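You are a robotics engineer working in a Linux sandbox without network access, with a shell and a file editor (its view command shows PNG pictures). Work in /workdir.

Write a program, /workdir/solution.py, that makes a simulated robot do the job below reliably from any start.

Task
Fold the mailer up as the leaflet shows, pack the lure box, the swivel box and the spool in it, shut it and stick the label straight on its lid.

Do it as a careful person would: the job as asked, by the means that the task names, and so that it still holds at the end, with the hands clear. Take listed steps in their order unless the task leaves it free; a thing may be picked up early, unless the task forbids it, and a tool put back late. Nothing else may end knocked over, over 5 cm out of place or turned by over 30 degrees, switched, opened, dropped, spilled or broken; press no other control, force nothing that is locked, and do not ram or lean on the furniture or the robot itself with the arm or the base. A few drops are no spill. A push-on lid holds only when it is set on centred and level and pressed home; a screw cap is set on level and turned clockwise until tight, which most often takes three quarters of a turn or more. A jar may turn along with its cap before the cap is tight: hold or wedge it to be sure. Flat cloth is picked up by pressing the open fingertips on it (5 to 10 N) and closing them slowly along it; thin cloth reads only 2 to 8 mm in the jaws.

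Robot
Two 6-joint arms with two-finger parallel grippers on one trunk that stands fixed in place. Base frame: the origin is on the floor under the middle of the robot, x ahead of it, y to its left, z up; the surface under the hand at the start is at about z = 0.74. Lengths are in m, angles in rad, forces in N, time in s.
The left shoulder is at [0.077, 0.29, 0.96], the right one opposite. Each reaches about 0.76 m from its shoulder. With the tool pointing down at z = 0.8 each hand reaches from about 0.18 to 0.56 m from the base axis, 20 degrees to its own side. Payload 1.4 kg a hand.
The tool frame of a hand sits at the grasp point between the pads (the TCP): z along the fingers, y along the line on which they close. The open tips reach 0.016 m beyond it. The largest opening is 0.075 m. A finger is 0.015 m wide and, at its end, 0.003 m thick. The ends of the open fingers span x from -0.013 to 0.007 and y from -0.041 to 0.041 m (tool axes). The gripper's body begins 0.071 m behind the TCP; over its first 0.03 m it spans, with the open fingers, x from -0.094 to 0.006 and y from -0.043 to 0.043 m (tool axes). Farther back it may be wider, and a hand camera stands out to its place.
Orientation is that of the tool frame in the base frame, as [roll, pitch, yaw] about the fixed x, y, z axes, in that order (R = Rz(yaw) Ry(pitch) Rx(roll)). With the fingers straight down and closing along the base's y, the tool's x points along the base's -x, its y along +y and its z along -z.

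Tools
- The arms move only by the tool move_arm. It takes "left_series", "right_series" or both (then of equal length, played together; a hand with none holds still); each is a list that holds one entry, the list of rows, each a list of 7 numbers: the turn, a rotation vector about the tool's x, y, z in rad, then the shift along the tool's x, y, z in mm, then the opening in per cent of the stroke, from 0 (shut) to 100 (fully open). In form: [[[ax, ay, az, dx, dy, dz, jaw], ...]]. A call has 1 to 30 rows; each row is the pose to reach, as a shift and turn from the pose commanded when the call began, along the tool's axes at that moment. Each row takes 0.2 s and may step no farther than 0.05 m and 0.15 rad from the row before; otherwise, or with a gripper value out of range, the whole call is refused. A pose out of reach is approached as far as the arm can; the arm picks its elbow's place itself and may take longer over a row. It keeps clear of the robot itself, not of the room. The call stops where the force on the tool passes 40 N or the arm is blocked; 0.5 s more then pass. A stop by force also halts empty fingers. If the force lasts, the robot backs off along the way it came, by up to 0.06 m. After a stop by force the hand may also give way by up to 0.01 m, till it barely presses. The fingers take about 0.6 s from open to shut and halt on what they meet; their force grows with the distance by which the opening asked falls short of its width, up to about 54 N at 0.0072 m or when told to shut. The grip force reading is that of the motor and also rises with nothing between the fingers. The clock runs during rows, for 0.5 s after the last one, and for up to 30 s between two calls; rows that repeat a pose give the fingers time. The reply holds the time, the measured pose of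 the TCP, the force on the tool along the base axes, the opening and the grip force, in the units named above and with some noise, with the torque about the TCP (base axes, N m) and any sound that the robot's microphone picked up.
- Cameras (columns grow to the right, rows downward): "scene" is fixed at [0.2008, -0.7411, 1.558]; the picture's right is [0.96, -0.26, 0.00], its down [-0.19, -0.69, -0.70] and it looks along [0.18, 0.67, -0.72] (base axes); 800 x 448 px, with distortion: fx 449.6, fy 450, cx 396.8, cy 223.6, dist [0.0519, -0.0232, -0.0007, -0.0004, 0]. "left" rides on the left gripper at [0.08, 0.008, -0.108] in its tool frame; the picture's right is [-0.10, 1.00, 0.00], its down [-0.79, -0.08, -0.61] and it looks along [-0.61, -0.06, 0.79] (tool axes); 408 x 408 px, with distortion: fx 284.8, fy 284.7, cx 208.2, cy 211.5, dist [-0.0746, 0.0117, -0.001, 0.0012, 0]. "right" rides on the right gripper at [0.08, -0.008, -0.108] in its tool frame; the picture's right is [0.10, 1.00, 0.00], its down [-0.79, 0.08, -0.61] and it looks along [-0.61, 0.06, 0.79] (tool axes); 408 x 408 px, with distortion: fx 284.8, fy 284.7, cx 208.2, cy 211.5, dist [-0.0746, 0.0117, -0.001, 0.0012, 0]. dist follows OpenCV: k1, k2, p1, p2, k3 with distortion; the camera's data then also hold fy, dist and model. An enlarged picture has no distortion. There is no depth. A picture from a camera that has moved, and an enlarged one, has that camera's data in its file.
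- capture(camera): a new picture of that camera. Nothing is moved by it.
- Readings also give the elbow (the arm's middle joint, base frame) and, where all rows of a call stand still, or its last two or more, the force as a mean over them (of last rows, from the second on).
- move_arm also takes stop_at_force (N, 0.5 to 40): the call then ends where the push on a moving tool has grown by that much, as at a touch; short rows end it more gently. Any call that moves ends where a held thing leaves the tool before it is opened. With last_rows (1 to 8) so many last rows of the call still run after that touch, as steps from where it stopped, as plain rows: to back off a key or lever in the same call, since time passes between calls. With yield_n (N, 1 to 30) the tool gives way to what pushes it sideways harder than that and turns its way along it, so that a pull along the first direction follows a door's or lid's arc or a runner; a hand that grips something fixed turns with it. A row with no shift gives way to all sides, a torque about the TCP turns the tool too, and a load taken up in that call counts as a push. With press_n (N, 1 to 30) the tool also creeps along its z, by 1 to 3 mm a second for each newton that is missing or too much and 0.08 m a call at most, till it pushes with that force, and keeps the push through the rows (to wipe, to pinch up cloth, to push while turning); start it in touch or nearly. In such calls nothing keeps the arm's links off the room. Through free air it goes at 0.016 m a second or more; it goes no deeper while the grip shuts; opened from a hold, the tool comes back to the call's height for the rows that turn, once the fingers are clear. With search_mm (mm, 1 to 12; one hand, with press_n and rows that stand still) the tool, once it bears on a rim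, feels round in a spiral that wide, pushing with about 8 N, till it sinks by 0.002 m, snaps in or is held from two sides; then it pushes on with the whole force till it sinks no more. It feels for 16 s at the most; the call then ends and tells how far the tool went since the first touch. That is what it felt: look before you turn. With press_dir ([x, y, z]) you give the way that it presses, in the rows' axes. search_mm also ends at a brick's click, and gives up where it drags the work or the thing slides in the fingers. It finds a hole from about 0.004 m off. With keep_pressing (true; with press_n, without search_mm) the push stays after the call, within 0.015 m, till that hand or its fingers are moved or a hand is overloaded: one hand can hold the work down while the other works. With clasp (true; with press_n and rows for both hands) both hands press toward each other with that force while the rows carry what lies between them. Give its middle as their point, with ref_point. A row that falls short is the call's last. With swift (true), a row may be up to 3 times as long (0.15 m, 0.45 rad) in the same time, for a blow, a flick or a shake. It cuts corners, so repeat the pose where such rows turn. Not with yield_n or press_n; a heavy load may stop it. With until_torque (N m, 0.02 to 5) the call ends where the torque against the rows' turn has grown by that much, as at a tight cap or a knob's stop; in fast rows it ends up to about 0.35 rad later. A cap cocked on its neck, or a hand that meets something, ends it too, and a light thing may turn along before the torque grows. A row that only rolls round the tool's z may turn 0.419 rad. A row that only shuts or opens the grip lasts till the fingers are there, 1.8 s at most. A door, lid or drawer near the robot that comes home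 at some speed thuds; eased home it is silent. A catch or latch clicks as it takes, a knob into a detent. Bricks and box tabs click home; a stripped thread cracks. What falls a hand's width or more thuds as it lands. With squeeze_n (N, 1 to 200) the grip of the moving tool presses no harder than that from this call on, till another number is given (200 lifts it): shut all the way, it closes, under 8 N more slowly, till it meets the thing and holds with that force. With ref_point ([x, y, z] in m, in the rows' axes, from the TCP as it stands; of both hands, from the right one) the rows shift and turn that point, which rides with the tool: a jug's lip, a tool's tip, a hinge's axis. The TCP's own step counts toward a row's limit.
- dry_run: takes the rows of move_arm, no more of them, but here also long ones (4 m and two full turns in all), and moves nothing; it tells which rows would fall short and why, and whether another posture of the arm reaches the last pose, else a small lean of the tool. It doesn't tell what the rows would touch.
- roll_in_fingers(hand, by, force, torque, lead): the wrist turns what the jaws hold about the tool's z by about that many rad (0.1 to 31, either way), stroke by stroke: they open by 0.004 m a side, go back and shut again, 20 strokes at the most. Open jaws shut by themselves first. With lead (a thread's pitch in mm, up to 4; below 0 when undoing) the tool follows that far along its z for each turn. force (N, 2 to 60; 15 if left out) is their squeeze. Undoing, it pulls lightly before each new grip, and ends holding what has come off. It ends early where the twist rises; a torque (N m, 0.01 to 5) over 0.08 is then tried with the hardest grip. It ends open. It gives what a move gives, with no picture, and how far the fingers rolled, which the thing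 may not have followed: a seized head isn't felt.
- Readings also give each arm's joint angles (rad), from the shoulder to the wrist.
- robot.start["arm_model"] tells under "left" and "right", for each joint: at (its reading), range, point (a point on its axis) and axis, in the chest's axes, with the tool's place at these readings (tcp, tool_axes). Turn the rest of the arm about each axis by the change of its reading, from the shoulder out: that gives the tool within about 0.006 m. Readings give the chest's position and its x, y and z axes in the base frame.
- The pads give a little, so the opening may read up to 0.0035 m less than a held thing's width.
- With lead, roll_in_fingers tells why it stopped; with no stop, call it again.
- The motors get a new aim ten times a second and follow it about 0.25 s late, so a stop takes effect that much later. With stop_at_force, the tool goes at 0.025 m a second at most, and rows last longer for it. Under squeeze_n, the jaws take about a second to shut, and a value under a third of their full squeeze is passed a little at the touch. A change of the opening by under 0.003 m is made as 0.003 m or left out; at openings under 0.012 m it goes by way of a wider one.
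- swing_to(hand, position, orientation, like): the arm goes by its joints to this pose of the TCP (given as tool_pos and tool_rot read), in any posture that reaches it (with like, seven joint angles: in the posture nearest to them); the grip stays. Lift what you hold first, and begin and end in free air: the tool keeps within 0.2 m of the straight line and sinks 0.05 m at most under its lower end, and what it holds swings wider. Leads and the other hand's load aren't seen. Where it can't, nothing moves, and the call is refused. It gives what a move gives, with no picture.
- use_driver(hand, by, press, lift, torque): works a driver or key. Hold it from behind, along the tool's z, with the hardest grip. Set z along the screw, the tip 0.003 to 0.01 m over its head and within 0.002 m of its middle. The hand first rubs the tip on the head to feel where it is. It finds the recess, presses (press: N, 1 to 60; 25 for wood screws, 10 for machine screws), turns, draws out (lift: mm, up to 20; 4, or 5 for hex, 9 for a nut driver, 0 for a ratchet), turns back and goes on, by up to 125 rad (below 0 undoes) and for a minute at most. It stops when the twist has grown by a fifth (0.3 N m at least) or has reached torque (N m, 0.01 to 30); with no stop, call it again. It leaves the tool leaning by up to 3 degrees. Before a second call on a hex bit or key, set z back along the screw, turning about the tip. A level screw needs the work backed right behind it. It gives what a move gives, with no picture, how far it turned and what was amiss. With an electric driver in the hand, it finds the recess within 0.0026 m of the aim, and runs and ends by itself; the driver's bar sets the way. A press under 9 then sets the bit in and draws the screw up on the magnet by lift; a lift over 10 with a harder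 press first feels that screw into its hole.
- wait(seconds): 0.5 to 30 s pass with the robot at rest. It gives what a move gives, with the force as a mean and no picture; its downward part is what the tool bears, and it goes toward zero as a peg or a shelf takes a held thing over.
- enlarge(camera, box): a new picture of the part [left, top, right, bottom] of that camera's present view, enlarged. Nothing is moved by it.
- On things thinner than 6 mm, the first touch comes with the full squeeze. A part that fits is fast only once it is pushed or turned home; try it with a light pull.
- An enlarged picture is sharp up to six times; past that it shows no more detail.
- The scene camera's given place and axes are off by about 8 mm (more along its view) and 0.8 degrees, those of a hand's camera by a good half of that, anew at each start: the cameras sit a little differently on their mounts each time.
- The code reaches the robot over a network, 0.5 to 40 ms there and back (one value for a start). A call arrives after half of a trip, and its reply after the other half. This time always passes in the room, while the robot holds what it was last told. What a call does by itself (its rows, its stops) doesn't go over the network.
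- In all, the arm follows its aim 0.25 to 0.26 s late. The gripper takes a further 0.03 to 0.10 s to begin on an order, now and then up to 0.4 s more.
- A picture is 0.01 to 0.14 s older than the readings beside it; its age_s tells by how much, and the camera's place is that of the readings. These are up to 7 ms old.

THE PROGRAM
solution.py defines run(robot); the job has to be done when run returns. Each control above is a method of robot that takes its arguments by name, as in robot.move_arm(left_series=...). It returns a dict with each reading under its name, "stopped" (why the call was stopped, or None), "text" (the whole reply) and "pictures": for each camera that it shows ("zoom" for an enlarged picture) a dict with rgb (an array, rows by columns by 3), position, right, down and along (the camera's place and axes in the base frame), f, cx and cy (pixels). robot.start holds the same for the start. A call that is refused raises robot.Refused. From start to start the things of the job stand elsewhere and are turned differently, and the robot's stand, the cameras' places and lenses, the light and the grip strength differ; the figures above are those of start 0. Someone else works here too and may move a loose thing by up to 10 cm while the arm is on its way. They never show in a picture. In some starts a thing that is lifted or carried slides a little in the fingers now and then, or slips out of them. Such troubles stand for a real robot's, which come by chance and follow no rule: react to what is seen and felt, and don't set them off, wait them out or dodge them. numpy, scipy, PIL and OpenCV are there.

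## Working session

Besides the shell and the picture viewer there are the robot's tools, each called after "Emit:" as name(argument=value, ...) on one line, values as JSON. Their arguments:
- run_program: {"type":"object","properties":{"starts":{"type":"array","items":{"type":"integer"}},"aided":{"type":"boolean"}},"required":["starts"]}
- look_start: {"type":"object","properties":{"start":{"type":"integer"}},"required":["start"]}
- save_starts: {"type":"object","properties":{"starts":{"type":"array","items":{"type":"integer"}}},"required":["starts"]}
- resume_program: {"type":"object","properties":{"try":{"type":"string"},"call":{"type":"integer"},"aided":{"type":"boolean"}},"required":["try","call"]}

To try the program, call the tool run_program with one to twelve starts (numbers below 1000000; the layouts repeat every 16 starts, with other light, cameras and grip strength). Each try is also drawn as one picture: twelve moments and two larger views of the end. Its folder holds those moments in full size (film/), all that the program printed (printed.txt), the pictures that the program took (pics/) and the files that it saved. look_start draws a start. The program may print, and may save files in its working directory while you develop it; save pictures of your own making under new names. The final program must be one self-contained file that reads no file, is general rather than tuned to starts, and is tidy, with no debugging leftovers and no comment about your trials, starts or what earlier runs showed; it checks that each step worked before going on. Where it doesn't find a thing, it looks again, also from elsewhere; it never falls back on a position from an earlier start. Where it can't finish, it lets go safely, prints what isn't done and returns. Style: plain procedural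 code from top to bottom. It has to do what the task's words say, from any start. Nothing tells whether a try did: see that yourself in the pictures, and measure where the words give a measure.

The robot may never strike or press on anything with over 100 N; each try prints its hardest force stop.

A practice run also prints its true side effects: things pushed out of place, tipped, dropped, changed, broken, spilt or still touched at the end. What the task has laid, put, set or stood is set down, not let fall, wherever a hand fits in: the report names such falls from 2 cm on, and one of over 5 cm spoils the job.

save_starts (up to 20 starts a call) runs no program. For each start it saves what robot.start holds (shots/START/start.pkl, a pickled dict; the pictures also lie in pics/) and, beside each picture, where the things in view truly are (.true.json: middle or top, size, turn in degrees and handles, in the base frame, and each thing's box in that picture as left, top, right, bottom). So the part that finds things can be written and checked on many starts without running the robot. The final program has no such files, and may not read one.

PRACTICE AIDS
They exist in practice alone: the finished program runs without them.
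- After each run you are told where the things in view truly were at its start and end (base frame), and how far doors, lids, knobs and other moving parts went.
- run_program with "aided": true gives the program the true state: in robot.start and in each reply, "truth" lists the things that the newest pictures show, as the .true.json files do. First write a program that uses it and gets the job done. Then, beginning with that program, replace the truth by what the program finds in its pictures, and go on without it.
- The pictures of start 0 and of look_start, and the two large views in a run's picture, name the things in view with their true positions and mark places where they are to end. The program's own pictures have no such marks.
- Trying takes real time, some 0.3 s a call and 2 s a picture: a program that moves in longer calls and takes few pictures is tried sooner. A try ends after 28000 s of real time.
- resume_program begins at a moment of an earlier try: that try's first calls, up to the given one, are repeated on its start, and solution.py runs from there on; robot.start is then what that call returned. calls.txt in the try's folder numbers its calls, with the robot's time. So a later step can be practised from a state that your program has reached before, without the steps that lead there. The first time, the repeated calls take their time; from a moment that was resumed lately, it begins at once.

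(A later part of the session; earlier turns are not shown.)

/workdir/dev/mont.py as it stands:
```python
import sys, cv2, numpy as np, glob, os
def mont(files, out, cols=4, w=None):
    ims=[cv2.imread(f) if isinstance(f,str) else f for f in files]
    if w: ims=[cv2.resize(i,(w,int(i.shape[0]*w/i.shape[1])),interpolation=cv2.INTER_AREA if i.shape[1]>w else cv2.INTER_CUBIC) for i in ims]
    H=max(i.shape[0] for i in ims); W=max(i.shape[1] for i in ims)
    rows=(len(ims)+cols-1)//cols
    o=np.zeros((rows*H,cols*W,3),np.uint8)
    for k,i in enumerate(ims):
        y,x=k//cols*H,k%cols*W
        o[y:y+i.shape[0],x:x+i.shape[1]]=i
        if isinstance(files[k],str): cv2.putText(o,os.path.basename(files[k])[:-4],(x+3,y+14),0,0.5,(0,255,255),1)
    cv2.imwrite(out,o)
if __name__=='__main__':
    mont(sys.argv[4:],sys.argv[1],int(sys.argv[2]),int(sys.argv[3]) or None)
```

```bash
cd /workdir && for k in 0 2 4 6 9 14; do echo "=== $k"; sed -n '/== fold/,$p' runs/073_start$k/out.txt | grep -v '^== \(pack\|wings\|shut\)' | cut -c1-260; done; ls runs/073_start0
```

```text
=== 0
== fold 83 154
  ! 87 None ['every row is in reach']
  label (12, 35) 0.0002 [-2.  -1.8  2.7]
  twisted [-0.1 -0.5 -9.9]
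  twisted [ 0.7  0.1 -8.8]
  ! 103 None ['every row is in reach']
  label (12, 35) 0.0002 [-2.5 -2.   2.3]
  twisted [ 0.2 -0.1 -9.4]
  twisted [ 1.   0.3 -8.8]
  ! 121 None ['every row is in reach']
  label (12, 35) 0.0002 [-1.9 -0.6  1.6]
  twisted [-2.  -0.6 -8.2]
  twisted [-1.3  0.3 -7. ]
  ! 137 None ['every row is in reach']
  label (12, 35) 0.0002 [-2.9  0.4  0.8]
  twisted [-3.8 -0.2 -7.9]
  twisted [-9.4 -0.3 -5.2]
== L 150 248
  ! 152 stopped in row 3 (right hand): the force on the tool passed its limit at 46 N (the readings are from after the stop); the commanded pose is now the measured one []
  [159] look l 0.76 M(542,-38,-98) err(-4,-1,0.1) 
== D 159 262
  ! 169 stopped in row 10 (left hand): the force on the tool passed its limit at 40 N (the readings are from after the stop); the commanded pose is now the measured one []
  ! 176 stopped in row 8 (left hand): the force on the tool passed its limit at 40 N (the readings are from after the stop); the commanded pose is now the measured one []
  [188] look l 0.84 M(545,-36,-98) err(-2,-3,0.2) 
FAILED label the label is not straight on the lid ['stick_label:1920', 'need:906']
[192] fail: M(548,-29,742,y-97,t0) 
=== 2
== fold 55 99
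  ! 59 None ['every row is in reach']
  label (12, 35) 0.0002 [-0.6  0.3  3.1]
  twisted [0.9 0.5 2.1]
== L 69 117
  [74] look l 0.92 M(451,-72,-85) err(-2,-2,-0.3) 
  label at [13.3  1.1  4. ] 4.88133287442074
  [79] look l 0.73 M(457,-74,-90) err(-4,-6,-0.3) 
  label at [10.9 -1.8  4. ] 4.825606545101409
  [84] look l 0.69 M(460,-74,-95) err(-2,-6,0.8) 
  label at [12.2 -1.4  4. ] 5.272955011778162
== D 85 138
  ! 90 None ['right hand out of reach, approached as far as the arm can: row 8 (row 8: joint 6 at its end (1 is at the shoulder); short by 0.005 m and 0.017 rad)']
FAILED label a move was cut short ['stick_label:1912', 'go:910', 'need:906']
[97] fail: M(439,-80,741,y-96,t0) rfe=1 rbe=1
=== 4
== fold 63 113
  ! 67 None ['every row is in reach']
  ! 71 stopped in row 2 (right hand): the force on the tool passed its limit at 40 N (the readings are from after the stop); the commanded pose is now the measured one []
  label (12, 45) 0.0003 [-2.4 -0.2  1.3]
  twisted [0.9 0.7 0.2]
== L 81 136
  [86] look l 0.97 M(461,-17,-76) err(-1,1,-0.2) 
  label at [9.8 2.7 4. ] 5.155625650853215
  [91] look l 0.98 M(465,-16,-75) err(-2,0,0.4) 
  label at [19.6 -5.5  4. ] -3.9335454471434774
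  [96] look l 0.96 M(469,-13,-75) err(0,-1,-0.1) 
  label at [ 9.  -4.5  4. ] -4.788975577044156
== D 97 157
  [118] look l 0.98 M(468,-14,-75) err(-1,1,-0.0) 
FAILED label the label is not straight on the lid ['stick_label:1920', 'need:906']
[122] fail: M(477,-13,741,y-75,t0) rfe=1
=== 6
== fold 76 132
  ! 80 None ['every row is in reach']
  ! 84 stopped in row 1 (right hand): the force on the tool passed its limit at 42 N (the readings are from after the stop); the commanded pose is now the measured one []
  label (32, 55) 0.0002 [-3.   1.7  6.3]
  twisted [-1.4 -0.8 -2. ]
== L 94 154
  [99] look l 0.98 M(480,-5,-86) err(-1,0,0.2) 
== D 99 165
  [120] look l 0.98 M(480,-4,-86) err(-0,-0,-0.1) 
  label at [6.1 4.2 4. ] 7.268739610246355
FAILED label the label is not straight on the lid ['stick_label:1920', 'need:906']
[124] fail: M(483,8,742,y-84,t0) 
=== 9
== fold 68 122
  ! 74 None ['every row is in reach']
  label (12, 35) 0.0002 [ 0.6  1.2 -1.8]
  twisted [-2.8 -0.6 -2.9]
== L 84 144
  [89] look l 0.97 M(485,-17,-78) err(-4,3,0.8) 
  label at [5.9 0.1 4. ] 0.5383145449963187
  [94] look l 0.84 M(489,-26,-79) err(-6,1,0.5) 
  label at [ 6.5 -1.1  4. ] 0.5209333418785025
  [99] look l 0.97 M(485,-28,-79) err(-3,4,0.3) 
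  label at [6.1 0.6 4. ] 0.9941659011997575
== D 100 165
  [121] look l 0.96 M(479,-36,-80) err(-3,2,0.2) 
  label at [6.4 0.2 4. ] 0.7317577279519908
== label 121 214
[125] end: M(496,-32,742,y-79,t0) lbe=1 lW~=1 rfe=1
{'mailer': ([0.496, -0.032, 0.742], -79.0, 0), 'lure box': ([0.38, 0.32, 0.748], 4.0, 0), 'swivel box': ([0.678, 0.296, 0.748], -179.0, 0), 'spool': ([0.677, 0.447, 0.748], 168.0, 0), 'label': ([0.497, -0.037, 0.743], -78.0, 0)}
== end 125 220
=== 14
== fold 75 132
  ! 81 None ['every row is in reach']
  label (12, 35) 0.0002 [-0.6 -0.6  1.5]
  twisted [ 0.4  1.1 -0.5]
== L 91 153
  [96] look l 0.94 M(441,-141,-96) err(-3,3,1.1) 
  label at [14.4  9.4  4. ] 1.3123288084268003
  [101] look l 0.98 M(446,-143,-96) err(-5,-0,0.6) 
  label at [12.3  0.7  4. ] 0.6010728400021019
== D 101 169
  ! 106 None ["right hand out of reach, approached as far as the arm can: row 7 (row 7: the arm would meet the robot's body; short by 0.004 m and 0.0 rad)"]
FAILED label a move was cut short ['stick_label:1912', 'go:910', 'need:906']
[113] fail: M(460,-130,741,y-94,t0) 
calls.txt
film
film.png
log.pkl
look065.jpg
look065.pkl
look074.jpg
look074.pkl
look083.jpg
look083.pkl
look159.jpg
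look159.pkl
look188.jpg
look188.pkl
out.txt
pics
printed.txt
s092_pinch.jpg
s095_twisted.jpg
s098_twisted.jpg
s108_pinch.jpg
s111_twisted.jpg
s114_twisted.jpg
s126_pinch.jpg
s129_twisted.jpg
s132_twisted.jpg
s142_pinch.jpg
s145_twisted.jpg
s148_twisted.jpg
s150_up.jpg
s190_fail.png
s191_fail.jpg
s192_fail.jpg
solution.py
state_D.pkl
state_L.pkl
state_cal.pkl
state_fold.pkl
state_pack.pkl
state_ready.pkl
state_shut.pkl
state_wings.pkl
```

```bash
cd /workdir && r=runs/073_start0; python3 dev/mont.py v/a.png 4 400 $r/s092_pinch.jpg $r/s095_twisted.jpg $r/s098_twisted.jpg $r/s108_pinch.jpg $r/s126_pinch.jpg $r/s132_twisted.jpg $r/s148_twisted.jpg $r/s150_up.jpg; r=runs/073_start9; ls $r/*.jpg; ls runs/073_start2/*.jpg
```

```text
runs/073_start9/look059.jpg
runs/073_start9/look068.jpg
runs/073_start9/look089.jpg
runs/073_start9/look094.jpg
runs/073_start9/look099.jpg
runs/073_start9/look121.jpg
runs/073_start9/s079_pinch.jpg
runs/073_start9/s082_twisted.jpg
runs/073_start9/s084_up.jpg
runs/073_start2/look046.jpg
runs/073_start2/look055.jpg
runs/073_start2/look074.jpg
runs/073_start2/look079.jpg
runs/073_start2/look084.jpg
runs/073_start2/s064_pinch.jpg
runs/073_start2/s067_twisted.jpg
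runs/073_start2/s069_up.jpg
runs/073_start2/s096_fail.jpg
runs/073_start2/s097_fail.jpg
```

View /workdir/v/a.png

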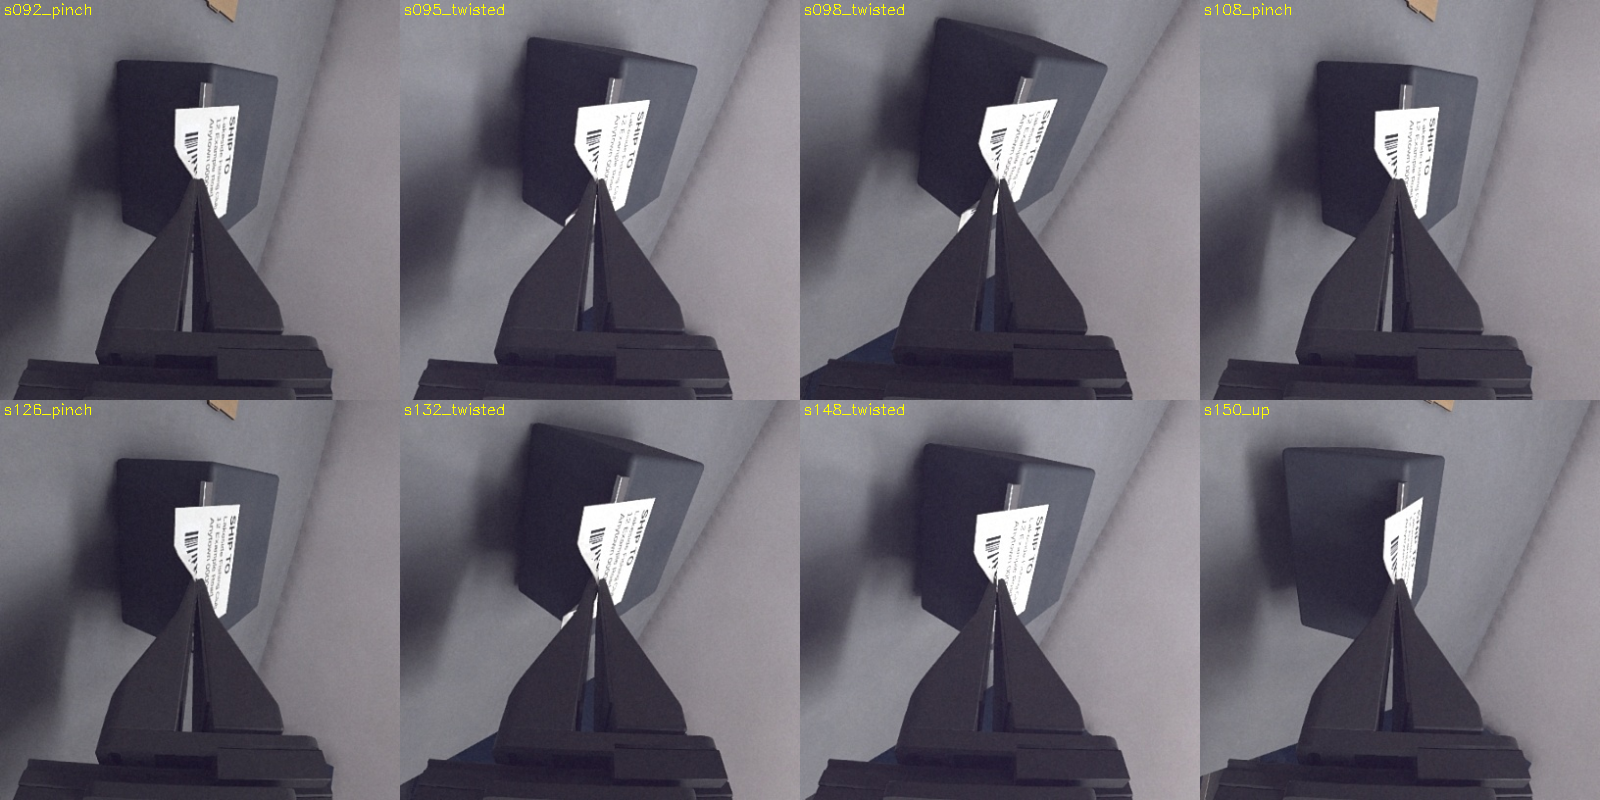

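```bash
cd /workdir; python3 dev/mont.py v/a.png 5 330 runs/073_start{9,2,4,6,14}/s*_pinch.jpg runs/073_start{9,2,4,6,14}/s*_twisted.jpg runs/073_start{9,2,4,6,14}/s*_up.jpg; ls dev
```

```text
base0.py
chk.py
dbg.py
e1.py
e10.py
e11.py
e12.py
e13.py
e14.py
e15.py
e16.py
e17.py
e18.py
e19.py
e2.py
e20.py
e21.py
e22.py
e23.py
e24.py
e25.py
e26.py
e27.py
e28.py
e29.py
e3.py
e30.py
e31.py
e32.py
e33.py
e34.py
e35.py
e4.py
e40.py
e41.py
e42.py
e5.py
e6.py
e7.py
e8.py
e9.py
fake.py
feas.py
fit2.py
fit3.py
fit4.py
fit5.py
fit6.py
fit7.py
fitarm.py
fk.sh
kin.py
lab.py
lg.py
mk.sh
mock.py
mont.py
off.py
old_60_fold.py
opt1.py
p2.pkl
probe1.pkl
sub.py
top16.py
vis0.py
w1.py
```

View /workdir/v/a.png

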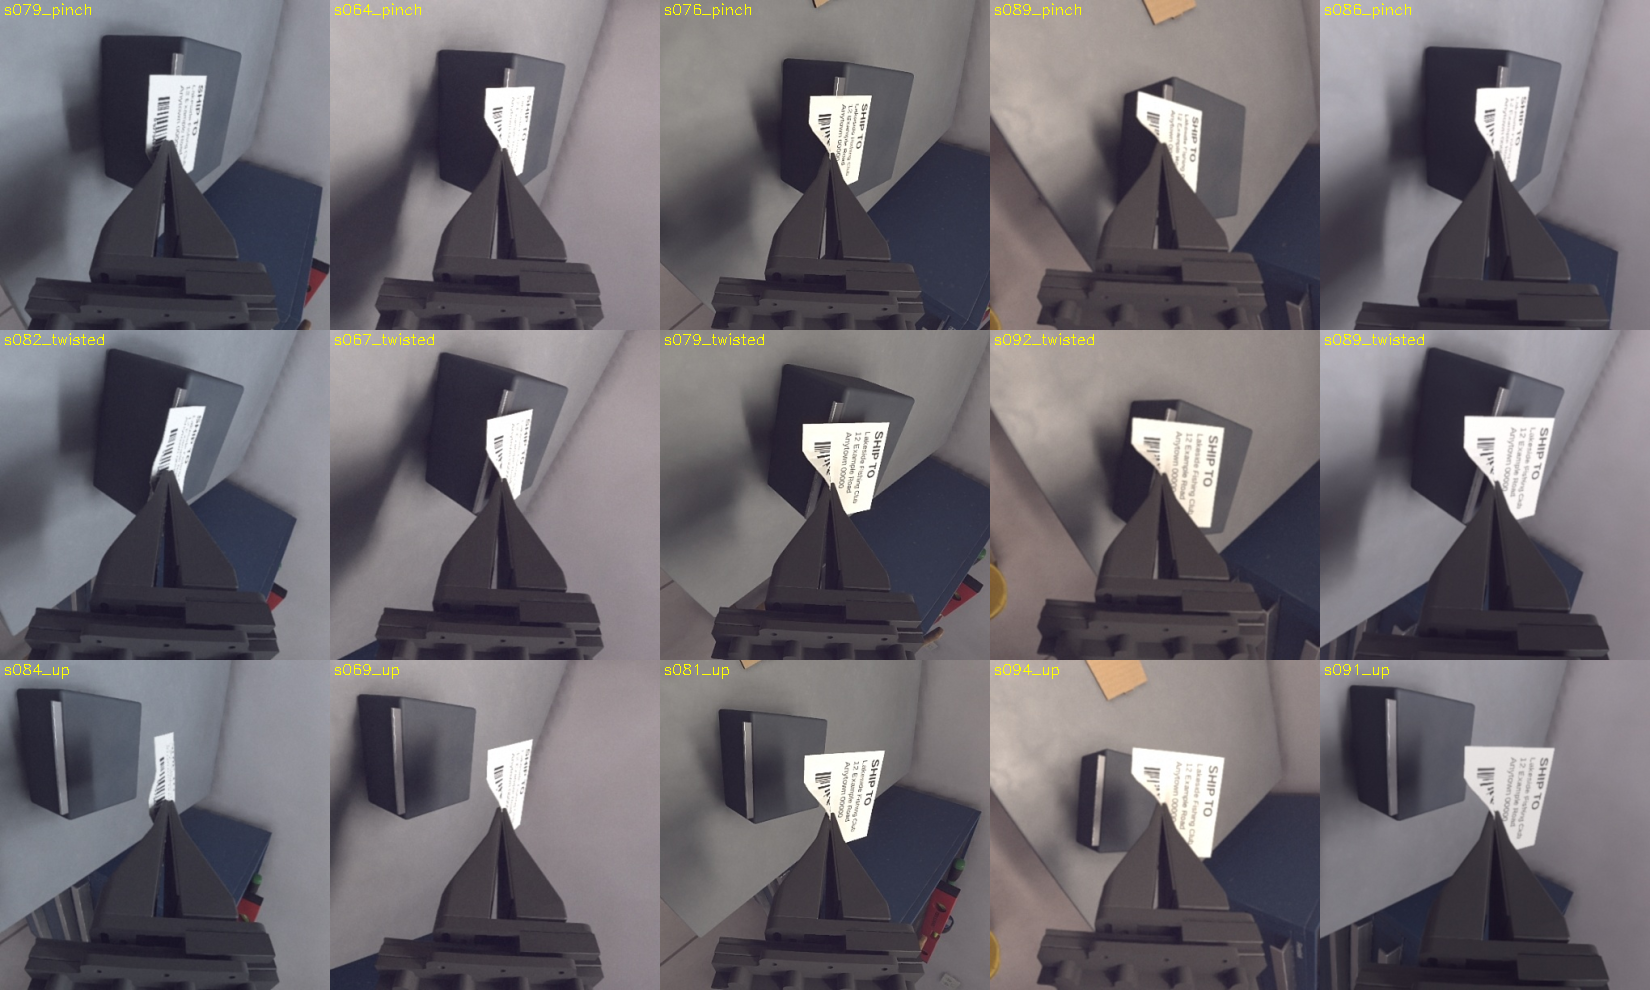

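```bash
cd /workdir && grep -l -i "label" dev/e*.py; ls -d runs/05[2-9]* runs/060*; for d in runs/05[3-9]*; do echo "== $d"; cut -c1-200 $d/printed.txt | head -40; done | head -230
```

```text
dev/e27.py
dev/e28.py
dev/e29.py
dev/e30.py
dev/e32.py
dev/e41.py
dev/e42.py
runs/052_start0
runs/053_start0
runs/054_start0
runs/055_start0
runs/056_start0
runs/057_start0
runs/058_start0
runs/059_start0
runs/060_start0
== runs/053_start0
[-1.4 -0.6 -0.5]
   shut {'centre': [0.443, -0.423, 0.822], 'size': [0.076, 0.066, 0.0], 'yaw': -69.0, 'tilt': 0, 'foot_top_z': [0.815, 0.828]} fresh 0.0003
== mark pinched 256
   peel {'centre': [0.443, -0.423, 0.822], 'size': [0.076, 0.066, 0.0], 'yaw': -69.0, 'tilt': 0, 'foot_top_z': [0.815, 0.828]} fresh 0.0003
   up {'centre': [0.414, -0.436, 0.834], 'size': [0.076, 0.066, 0.0], 'yaw': -69.0, 'tilt': 7, 'foot_top_z': [0.824, 0.845]} fresh 0.0003
== mark lifted 264
   over {'centre': [0.417, -0.026, 0.862], 'size': [0.076, 0.066, 0.0], 'yaw': -82.0, 'tilt': 99, 'foot_top_z': [0.829, 0.895]} fresh 0.0003
== mark over 269
== runs/054_start0
   pull 2 hand [ -0.5 -26.1   1.3] F [-0.3  0.6  2.7] label [-3.7  3.   7. ] -69.0 0 [0.815, 0.828]  feeder [ -2.7  53.  -38. ] 0 0.0003
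   pull 4 hand [ -0.1 -26.7   1. ] F [2.3 1.  4.5] label [-3.7  3.   7. ] -69.0 0 [0.815, 0.828]  feeder [ -2.7  53.  -38. ] 0 0.0003
   pull 7 hand [  0.4 -27.3   0.6] F [1.4 3.3 4.7] label [-3.7  3.   7. ] -69.0 0 [0.815, 0.828]  feeder [ -2.7  53.  -38. ] 0 0.0003
   pull 10 hand [  0.6 -27.9   0.2] F [-0.9  6.   4.7] label [-3.7  3.   7. ] -69.0 0 [0.815, 0.828]  feeder [ -2.7  53.  -38. ] 0 0.0003
   back hand [ -1.2 -24.5   2.2] F [-2.8 -4.  -1.4] label [-3.7  3.   7. ] -69.0 0 [0.815, 0.828]  feeder [ -2.7  53.  -38. ] 0 0.0003
40.97452151626397
   dip 50 hand [ -2.4 -25.3   3.6] F [ 2.  -0.1 -6.2] label [-3.7  3.   9. ] -69.0 0 [0.815, 0.833]  feeder [ -2.7  53.  -38. ] 0 0.0003
      5 N hand [ -1.5 -26.3   4.1] F [-1.8  2.2 -8.9] label [-3.7  3.   9. ] -69.0 0 [0.815, 0.833]  feeder [ -2.7  53.  -38. ] 0 0.0003
30.29920345200701
   dip 65 hand [ -2.4 -24.8   5.1] F [-5.  -4.8 -2.2] label [-4.6  3.4 11. ] -69.0 0 [0.815, 0.836]  feeder [ -2.7  53.  -38. ] 0 0.0003
      5 N hand [ -2.  -25.7   7.4] F [ 0.4 -1.1 -8.6] label [-4.6  3.4 11. ] -69.0 0 [0.815, 0.836]  feeder [ -2.7  53.  -38. ] 0 0.0003
17.096430458329873
   dip 80 hand [ -2.  -23.9  10.1] F [-4.7 -6.  -3.6] label [-5.5  3.7 11. ] -69.0 0 [0.815, 0.838]  feeder [ -2.7  53.  -38. ] 0 0.0003
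      5 N hand [ -2.  -24.   12.9] F [-0.3 -1.8 -7.2] label [-5.5  3.7 11. ] -69.0 0 [0.815, 0.838]  feeder [ -2.7  53.  -38. ] 0 0.0003
-0.3045146821582495
  ! 285 stopped in row 6 (right hand): the force on the tool passed its limit at 40 N (the readings are from after the stop); the commanded pose is now the measured one []
   dip 95 hand [  3.4 -22.4   9.2] F [ 0.5 -2.1  2.9] label [-5.2  4.7 11. ] -69.0 0 [0.815, 0.838]  feeder [ -2.7  53.  -38. ] 0 0.0003
  ! 288 None ['right hand out of reach, approached as far as the arm can: row 1 (row 1: joint 4 at its end (1 is at the shoulder); short by 0.005 m and 0.017 rad)']
      5 N hand [  4.2 -22.8   8.9] F [-0.4 -1.9  1.5] label [-5.2  4.7 11. ] -69.0 0 [0.815, 0.838]  feeder [ -2.7  53.  -38. ] 0 0.0003
-24.0695136407398
  ! 293 None ['right hand out of reach, approached as far as the arm can: row 1 (row 1: joint 4 at its end (1 is at the shoulder); short by 0.005 m and 0.07 rad)']
   dip 110 hand [  5.6 -22.9   8.3] F [-1.2 -1.1  2.2] label [-5.2  4.7 11. ] -69.0 0 [0.815, 0.838]  feeder [ -2.7  53.  -38. ] 0 0.0003
  ! 296 None ['right hand out of reach, approached as far as the arm can: row 1 (row 1: joint 4 at its end (1 is at the shoulder); short by 0.005 m and 0.07 rad)']
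      5 N hand [  5.9 -22.6   8.2] F [-0.6  0.3  2.4] label [-5.2  4.7 11. ] -69.0 0 [0.815, 0.838]  feeder [ -2.7  53.  -38. ] 0 0.0003
== runs/055_start0
19.842085432614148 15.682434658537113
   at hand [  0.2 -19.1  -0.5] F [-1.3 -3.1  3.6] label [0. 2. 0.] -69.0 0 [0.815, 0.816]  feeder [  0.   52.3 -38. ] 0 0.0259
   shut hand [  0.8 -19.1  -2.3] F [-1.9 -3.1  1.1] label [0. 2. 1.] -69.0 0 [0.815, 0.816]  feeder [  0.   52.3 -38. ] 0 0.0035
== mark pinched 255
   pull 5 hand [  2.9 -20.1  -1.8] F [ 2.8  8.8 -1.7] label [0. 2. 1.] -69.0 0 [0.815, 0.816]  feeder [  0.   52.3 -38. ] 0 0.0035
   pull 10 hand [  2.6 -20.9  -2.1] F [ 2.3 11.9 -1. ] label [0. 2. 1.] -69.0 0 [0.815, 0.816]  feeder [  0.   52.3 -38. ] 0 0.0035
   pull 20 hand [  2.9 -27.2  -2.7] F [ 1.1 14.3  0.1] label [ 0.1 -3.4  1. ] -69.0 0 [0.815, 0.817]  feeder [ -0.2  46.  -38. ] 0 0.0035
   pull 30 hand [  2.9 -37.9  -2.7] F [ 1.2 13.2 -0.1] label [  0.2 -14.2   1. ] -69.0 0 [0.815, 0.817]  feeder [  0.3  36.2 -38. ] 0 0.0035
   pull 40 hand [  2.7 -48.   -3. ] F [ 1.1 14.7  0.5] label [ -0.2 -23.6   1. ] -69.0 0 [0.815, 0.817]  feeder [  0.4  25.4 -38. ] 0 0.0035
== runs/056_start0
32.18914254766433 32.74395327580862
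   at hand [ -0.9 -20.5   4.2] F [ 0.1 -1.7  2.2] label [ 2. 17.  0.] -69.0 0 [0.815, 0.816]  feeder [  2.   67.3 -38. ] 0 0.0259
   shut hand [ -1.3 -20.7   8.1] F [-0.5 -4.   4.6] label [ 1.1 17.4  6. ] -69.0 0 [0.815, 0.828]  feeder [  2.   67.3 -38. ] 0 0.0002
== mark pinched 255
   pull 5 hand [ -0.5 -22.3   9.5] F [ 1.9  2.1 -3.9] label [ 1.1 17.4  6. ] -69.0 0 [0.815, 0.828]  feeder [  2.   67.3 -38. ] 0 0.0002
   pull 10 hand [  0.1 -22.5  10. ] F [ 3.8  4.5 -5.3] label [ 1.1 17.4  7. ] -69.0 0 [0.815, 0.828]  feeder [  2.   67.3 -38. ] 0 0.0002
   pull 15 hand [  0.3 -23.   10.2] F [ 1.4  5.5 -6.9] label [ 1.1 17.4  7. ] -69.0 0 [0.815, 0.828]  feeder [  2.   67.3 -38. ] 0 0.0002
   pull 20 hand [  0.3 -23.5  10.8] F [ 0.2  7.1 -9.4] label [ 1.1 17.4  7. ] -69.0 0 [0.815, 0.828]  feeder [  2.   67.3 -38. ] 0 0.0002
   pull 30 hand [  0.2 -26.5  11.6] F [  0.6  10.2 -13.3] label [ 1.3 15.1  7. ] -69.0 0 [0.815, 0.829]  feeder [  1.9  64.2 -38. ] 0 0.0002
   pull 45 hand [ -0.9 -40.7  13.6] F [  1.2   7.3 -14.8] label [ 1.5 -1.   8. ] -69.0 0 [0.815, 0.831]  feeder [  3.4  48.6 -38. ] 0 0.0002
== mark lifted 273
== runs/057_start0
   rot 1 6 hand [ -0.7 -22.1  11.8] F [-5.6 -3.5 -3.7] label [ 2. 17.  7.] -69.0 0 [0.815, 0.829]  feeder [  2.   67.3 -37. ] 0 0.0003
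        [ -2.6 -79.3  -2. ]
   rot 1 14 hand [  5.8 -22.1  14.2] F [-7.8 -4.2  3.7] label [ 8.7 17.7 10. ] -69.0 5 [0.817, 0.834]  feeder [  5.2  67.2 -32. ] 5 0.0003
        [  -5.2 -116.9  -10. ]
   rot 1 -6 hand [ -3.2 -21.5  10. ] F [ 6.3  0.2 -5.2] label [-0.6 15.8  7. ] -70.0 0 [0.815, 0.829]  feeder [  1.3  65.5 -38. ] 0 0.0002
        [ 1.4 45.5 -9. ]
   rot 1 -14 hand [ -0.4 -15.8  19.3] F [ 3.3  0.  -1.3] label [ 1.9 22.4 17. ] -68.0 11 [0.817, 0.847]  feeder [  0.4  65.8 -38. ] 0 0.0002
        [-1.6  7.  -8. ]
== runs/058_start0
   rot -3 hand [ -1.5 -20.5  10.8] F [ 2.6 -2.2 -5.6] label [ 1.1 17.4  7. ] -69.0 0 [0.815, 0.829]  feeder [  2.   67.3 -38. ] 0 0.0002
        [-0.1  5.4 -4. ] [ 0.2 -1.4 -0.7]
   rot -6 hand [ -1.3 -20.3   9.9] F [ 6.3  1.6 -5.2] label [ 1.1 17.4  7. ] -69.0 0 [0.815, 0.829]  feeder [  2.   67.3 -38. ] 0 0.0002
        [ 0.4 51.3 -8. ] [-0.5 -3.4 -1.9]
   rot -8 hand [ -1. -20.  11.] F [ 3.6  0.7 -3.2] label [ 0.5 18.7  9. ] -68.0 2 [0.815, 0.832]  feeder [  2.   67.3 -38. ] 0 0.0002
        [1.  8.2 0. ] [-0.2 -5.2 -1.8]
   rot -10 hand [ -1.1 -17.   17.6] F [ 4.3 -0.  -2.9] label [ 0.3 20.9 15. ] -67.0 7 [0.818, 0.842]  feeder [  2.   67.3 -38. ] 0 0.0002
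        [-1.9  6.1 -1. ] [ 1.3 -8.8 -0.9]
== mark free 266
   up hand [  2.1 -20.   40.8] F [-2.1  0.5  1. ] label [ 2.1 20.2 38. ] -66.0 4 [0.844, 0.862]  feeder [  2.   67.3 -38. ] 0 0.0002
== runs/059_start0
   over hand [  1.  -23.1  16.5] label [ 0.2  3.9 10.5] -79.0 9 [0.816, 0.834]  lid [0.439, 0.008, 0.812] 91.5 0.0002
   down hand [ -0.1 -19.7  10.8] label [-0.2  8.   6.5] -79.0 4 [0.814, 0.828]  lid [0.442, 0.009, 0.812] 91.5 0.0002
== mark down 276
   held hand [  1.1 -17.9  10.4] label [1.1 9.8 5.5] -79.0 3 [0.813, 0.827]  lid [0.444, 0.008, 0.812] 91.5 0.0002
[ 0.8 -2.6  2.7]
== mark held 282
   open hand [  0.8 -14.5  15.5] label [1.1 9.8 5.5] -79.0 3 [0.813, 0.827]  lid [0.443, 0.007, 0.812] 91.5 0.0141
   back 6 hand [  0.1 -22.6  13.2] label [1.1 9.8 0.5] -79.0 3 [0.813, 0.817]  lid [0.443, 0.007, 0.812] 91.5 0.0141
   back 12 hand [  0.8 -27.7  14. ] label [1.1 9.8 0.5] -79.0 3 [0.813, 0.817]  lid [0.443, 0.007, 0.812] 91.5 0.0141
   back 20 hand [  1.2 -35.8  13.7] label [1.1 9.8 0.5] -79.0 3 [0.813, 0.817]  lid [0.443, 0.007, 0.812] 91.5 0.0141
   back 35 hand [  0.6 -50.9  13. ] label [1.1 9.8 0.5] -79.0 3 [0.813, 0.817]  lid [0.443, 0.007, 0.812] 91.5 0.0141
== mark out 298
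```

```bash
cd /workdir && cat dev/lg.py; cat dev/e30.py | head -60; ls -la runs/058_start0/solution.py; tail -30 runs/058_start0/solution.py; tail -22 runs/057_start0/solution.py
```

```text
import pickle,sys
exec(open('/workdir/dev/chk.py').read())
def load(run,state):
    global L
    L={e['n']:e for e in pickle.load(open(f'/workdir/runs/{run}/log.pkl','rb'))}
    d=pickle.load(open(f'/workdir/runs/{state}','rb')); S.update(d['S'])
def show(h,ns):
    for n in ns:
        e=L[n]; M=S['box']
        if h+'_tool_pos' in e['r']:
            S['reply']=e['r']; print(n,e['name'],'at',(inv(M)@hand(h))[:3,3]*1000,'aim',(inv(M)@e['aim'][h])[:3,3]*1000,'w',e['r'][h+'_grip_width'],'F',M[:3,:3].T@e['r'][h+'_contact_force'],end=' ')
        else: print(n,e['name'],end=' ')
        T={t['name']:t for t in e['r'].get('truth',[])}
        print((put(inv(M),T['mailer']['centre'])*1000,T['mailer']['yaw']) if 'mailer' in T else '',' '.join(f"{v}={T['mailer '+k]['now']:.0f}" for k,v in SHORT.items() if 'mailer '+k in T and abs(T['mailer '+k]['now'])>1.5))
def run(robot):
    def body():
        resume(robot,'/workdir/runs/051_start0/state_S.pkl'); h='right'
        L=S['L']=flat(0.443,-0.424,np.radians(-69),0.815)@frame([-0.002,-0.017,0]); R=L[:3,:3]
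        A=(22,35,-90); T=label_pinch(L,*A,y=-21,z=5); print(np.degrees(room(h,T)),np.degrees(room(h,backed(T,30))))
        travel(h,raised(backed(T,35),20),jaw=35); go(h,backed(T,28),T,step=0.01,rest=1)
        hsnap('at',h,T[:3,3]); lab('at')
        go(h,T,jaw=0,rest=4); lab('shut'); hsnap('shut',h,T[:3,3]); mark('pinched')
        for d in (5,10,15,20,30,45):
            move(h,shifted(T,R@[0,-0.4*d/1000,d/1000]),step=0.003,rest=2); lab(f'pull {d}')
            if d in (10,20,45): hsnap('pulled',h,S['aim'][h][:3,3],120)
        mark('lifted')
    guarded(body,600)
-rw-r--r-- 1 agent agent 46278 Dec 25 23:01 runs/058_start0/solution.py
    m=S['robot'].truth['mailer']; return shifted(true_box()@frame([0,0.0475*(np.cos(np.radians(m['tilt']))-1),0]),[-0.0015,-0.0035,0])
def rebox(): picture('scene'); S['box']=tbox()
def see(tag,cam='scene',box=False):
    picture(cam); say(tag); a=true_angles()
    if box: S['box']=tbox()
    return a
def rel(h,name):
    T=inv(tbox()@panel(name,true_angles()))@hand(h); print('   tip',h[0],'on',name,T[:3,3]*1000,'z',T[:3,2].round(2)*100,'w',S['reply'][h+'_grip_width'])
def label_pinch(L,psi,dip,roll,y=-23,z=0,x=0):
    R=turn(0,-np.radians(dip))@turn(2,np.radians(90+psi))@turn(1,-np.pi/2)@turn(2,np.radians(roll))@np.diag([-1.0,1,-1])
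    return L@frame(np.array([x,y,z])/1000,R)
def lab(tag,L=None):
    picture('right'); t=S['robot'].truth['label']; f=S['robot'].truth['label feeder']; L=S['L']
    print('  ',tag,'hand',(inv(L)@hand('right'))[:3,3]*1000,'F',L[:3,:3].T@S['reply']['right_contact_force'],'label',put(inv(L),t['centre'])*1000,t['yaw'],t['tilt'],t['foot_top_z'],'' if 'label' in S['robot'].fresh else 'old','feeder',put(inv(L),f['centre'])*1000,f['tilt'], S['reply']['right_grip_width'])
def hsnap(name,h,c,w=90):
    p=picture(h); u=project(p,c); u=np.clip(u,w,407-w)
    z=picture(h,[u[0]-w,u[1]-w,u[0]+w,u[1]+w]); cv2.imwrite(f"s{S['robot'].n:03d}_{name}.png",z['rgb'][...,::-1])
def free(): 
    t=S['robot'].truth['label']; f=S['robot'].truth['label feeder']; return abs(np.linalg.norm(np.subtract(t['centre'],f['centre'])[:2])-0.0503)>0.003 or abs(t['tilt']-f['tilt'])>3 or t['foot_top_z'][0]>0.817 and f['tilt']==0
def run(robot):
    def body():
        resume(robot,'/workdir/runs/056_start0/state_pinched.pkl'); h='right'
        L=S['L']; R=L[:3,:3]; T=hand(h); T=frame(T[:3,3],S['aim'][h][:3,:3]); go(h,T)
        def rot(ax,a): return frame(T[:3,3],R@turn(ax,np.radians(a))@R.T@T[:3,:3])
        for a in (-3,-6,-8,-10,-12,-14,-17,-20,-24):
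            move(h,rot(1,a),push=3*UP,rest=2); lab(f'rot {a}'); print('       ',R.T@S['reply']['right_wrist_torque']*100,np.degrees(rotvec(R.T@hand(h)[:3,:3]@T[:3,:3].T@R)))
            if free(): break
        hsnap('end',h,hand(h)[:3,3],120); mark('free')
        move(h,raised(T,35),push=np.zeros(3),rest=2); lab('up'); hsnap('up',h,hand(h)[:3,3],120); snap('up',0.06,hand(h)[:3,3])
    guarded(body,600)
def lab(tag,L=None):
    picture('right'); t=S['robot'].truth['label']; f=S['robot'].truth['label feeder']; L=S['L']
    print('  ',tag,'hand',(inv(L)@hand('right'))[:3,3]*1000,'F',L[:3,:3].T@S['reply']['right_contact_force'],'label',put(inv(L),t['centre'])*1000,t['yaw'],t['tilt'],t['foot_top_z'],'' if 'label' in S['robot'].fresh else 'old','feeder',put(inv(L),f['centre'])*1000,f['tilt'], S['reply']['right_grip_width'])
def hsnap(name,h,c,w=90):
    p=picture(h); u=project(p,c); u=np.clip(u,w,407-w)
    z=picture(h,[u[0]-w,u[1]-w,u[0]+w,u[1]+w]); cv2.imwrite(f"s{S['robot'].n:03d}_{name}.png",z['rgb'][...,::-1])
def run(robot):
    def body():
        resume(robot,'/workdir/runs/056_start0/state_pinched.pkl'); h='right'
        L=S['L']; R=L[:3,:3]; T=hand(h); T=frame(T[:3,3],S['aim'][h][:3,:3]); go(h,T)
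        def rot(ax,a): return frame(T[:3,3],R@turn(ax,np.radians(a))@R.T@T[:3,:3])
        def free(): 
            t=S['robot'].truth['label']; f=S['robot'].truth['label feeder']; return abs(np.linalg.norm(np.subtract(t['centre'],f['centre'])[:2])-0.0503)>0.003 or abs(t['tilt']-f['tilt'])>3 or t['foot_top_z'][0]>0.817 and f['tilt']==0
        for ax,a in ((1,6),(1,14),(1,-6),(1,-14),(2,8),(2,-8)):
            move(h,rot(ax,a),push=3*UP,rest=2); lab(f'rot {ax} {a}'); print('       ',R.T@S['reply']['right_wrist_torque']*100)
            if abs(a)>10: hsnap('rot',h,T[:3,3],120)
            if free(): return
        for F in ([7,0,0],[-7,0,0],[0,7,0],[0,7,8],[0,0,-8],[0,2,12],[0,3,16],[0,3,20],[0,3,25],[0,3,30]):
            move(h,T,push=R@F,rest=3); lab(f'F {F}')
            if free(): break
        hsnap('end',h,hand(h)[:3,3],120)
    guarded(body,600)
```

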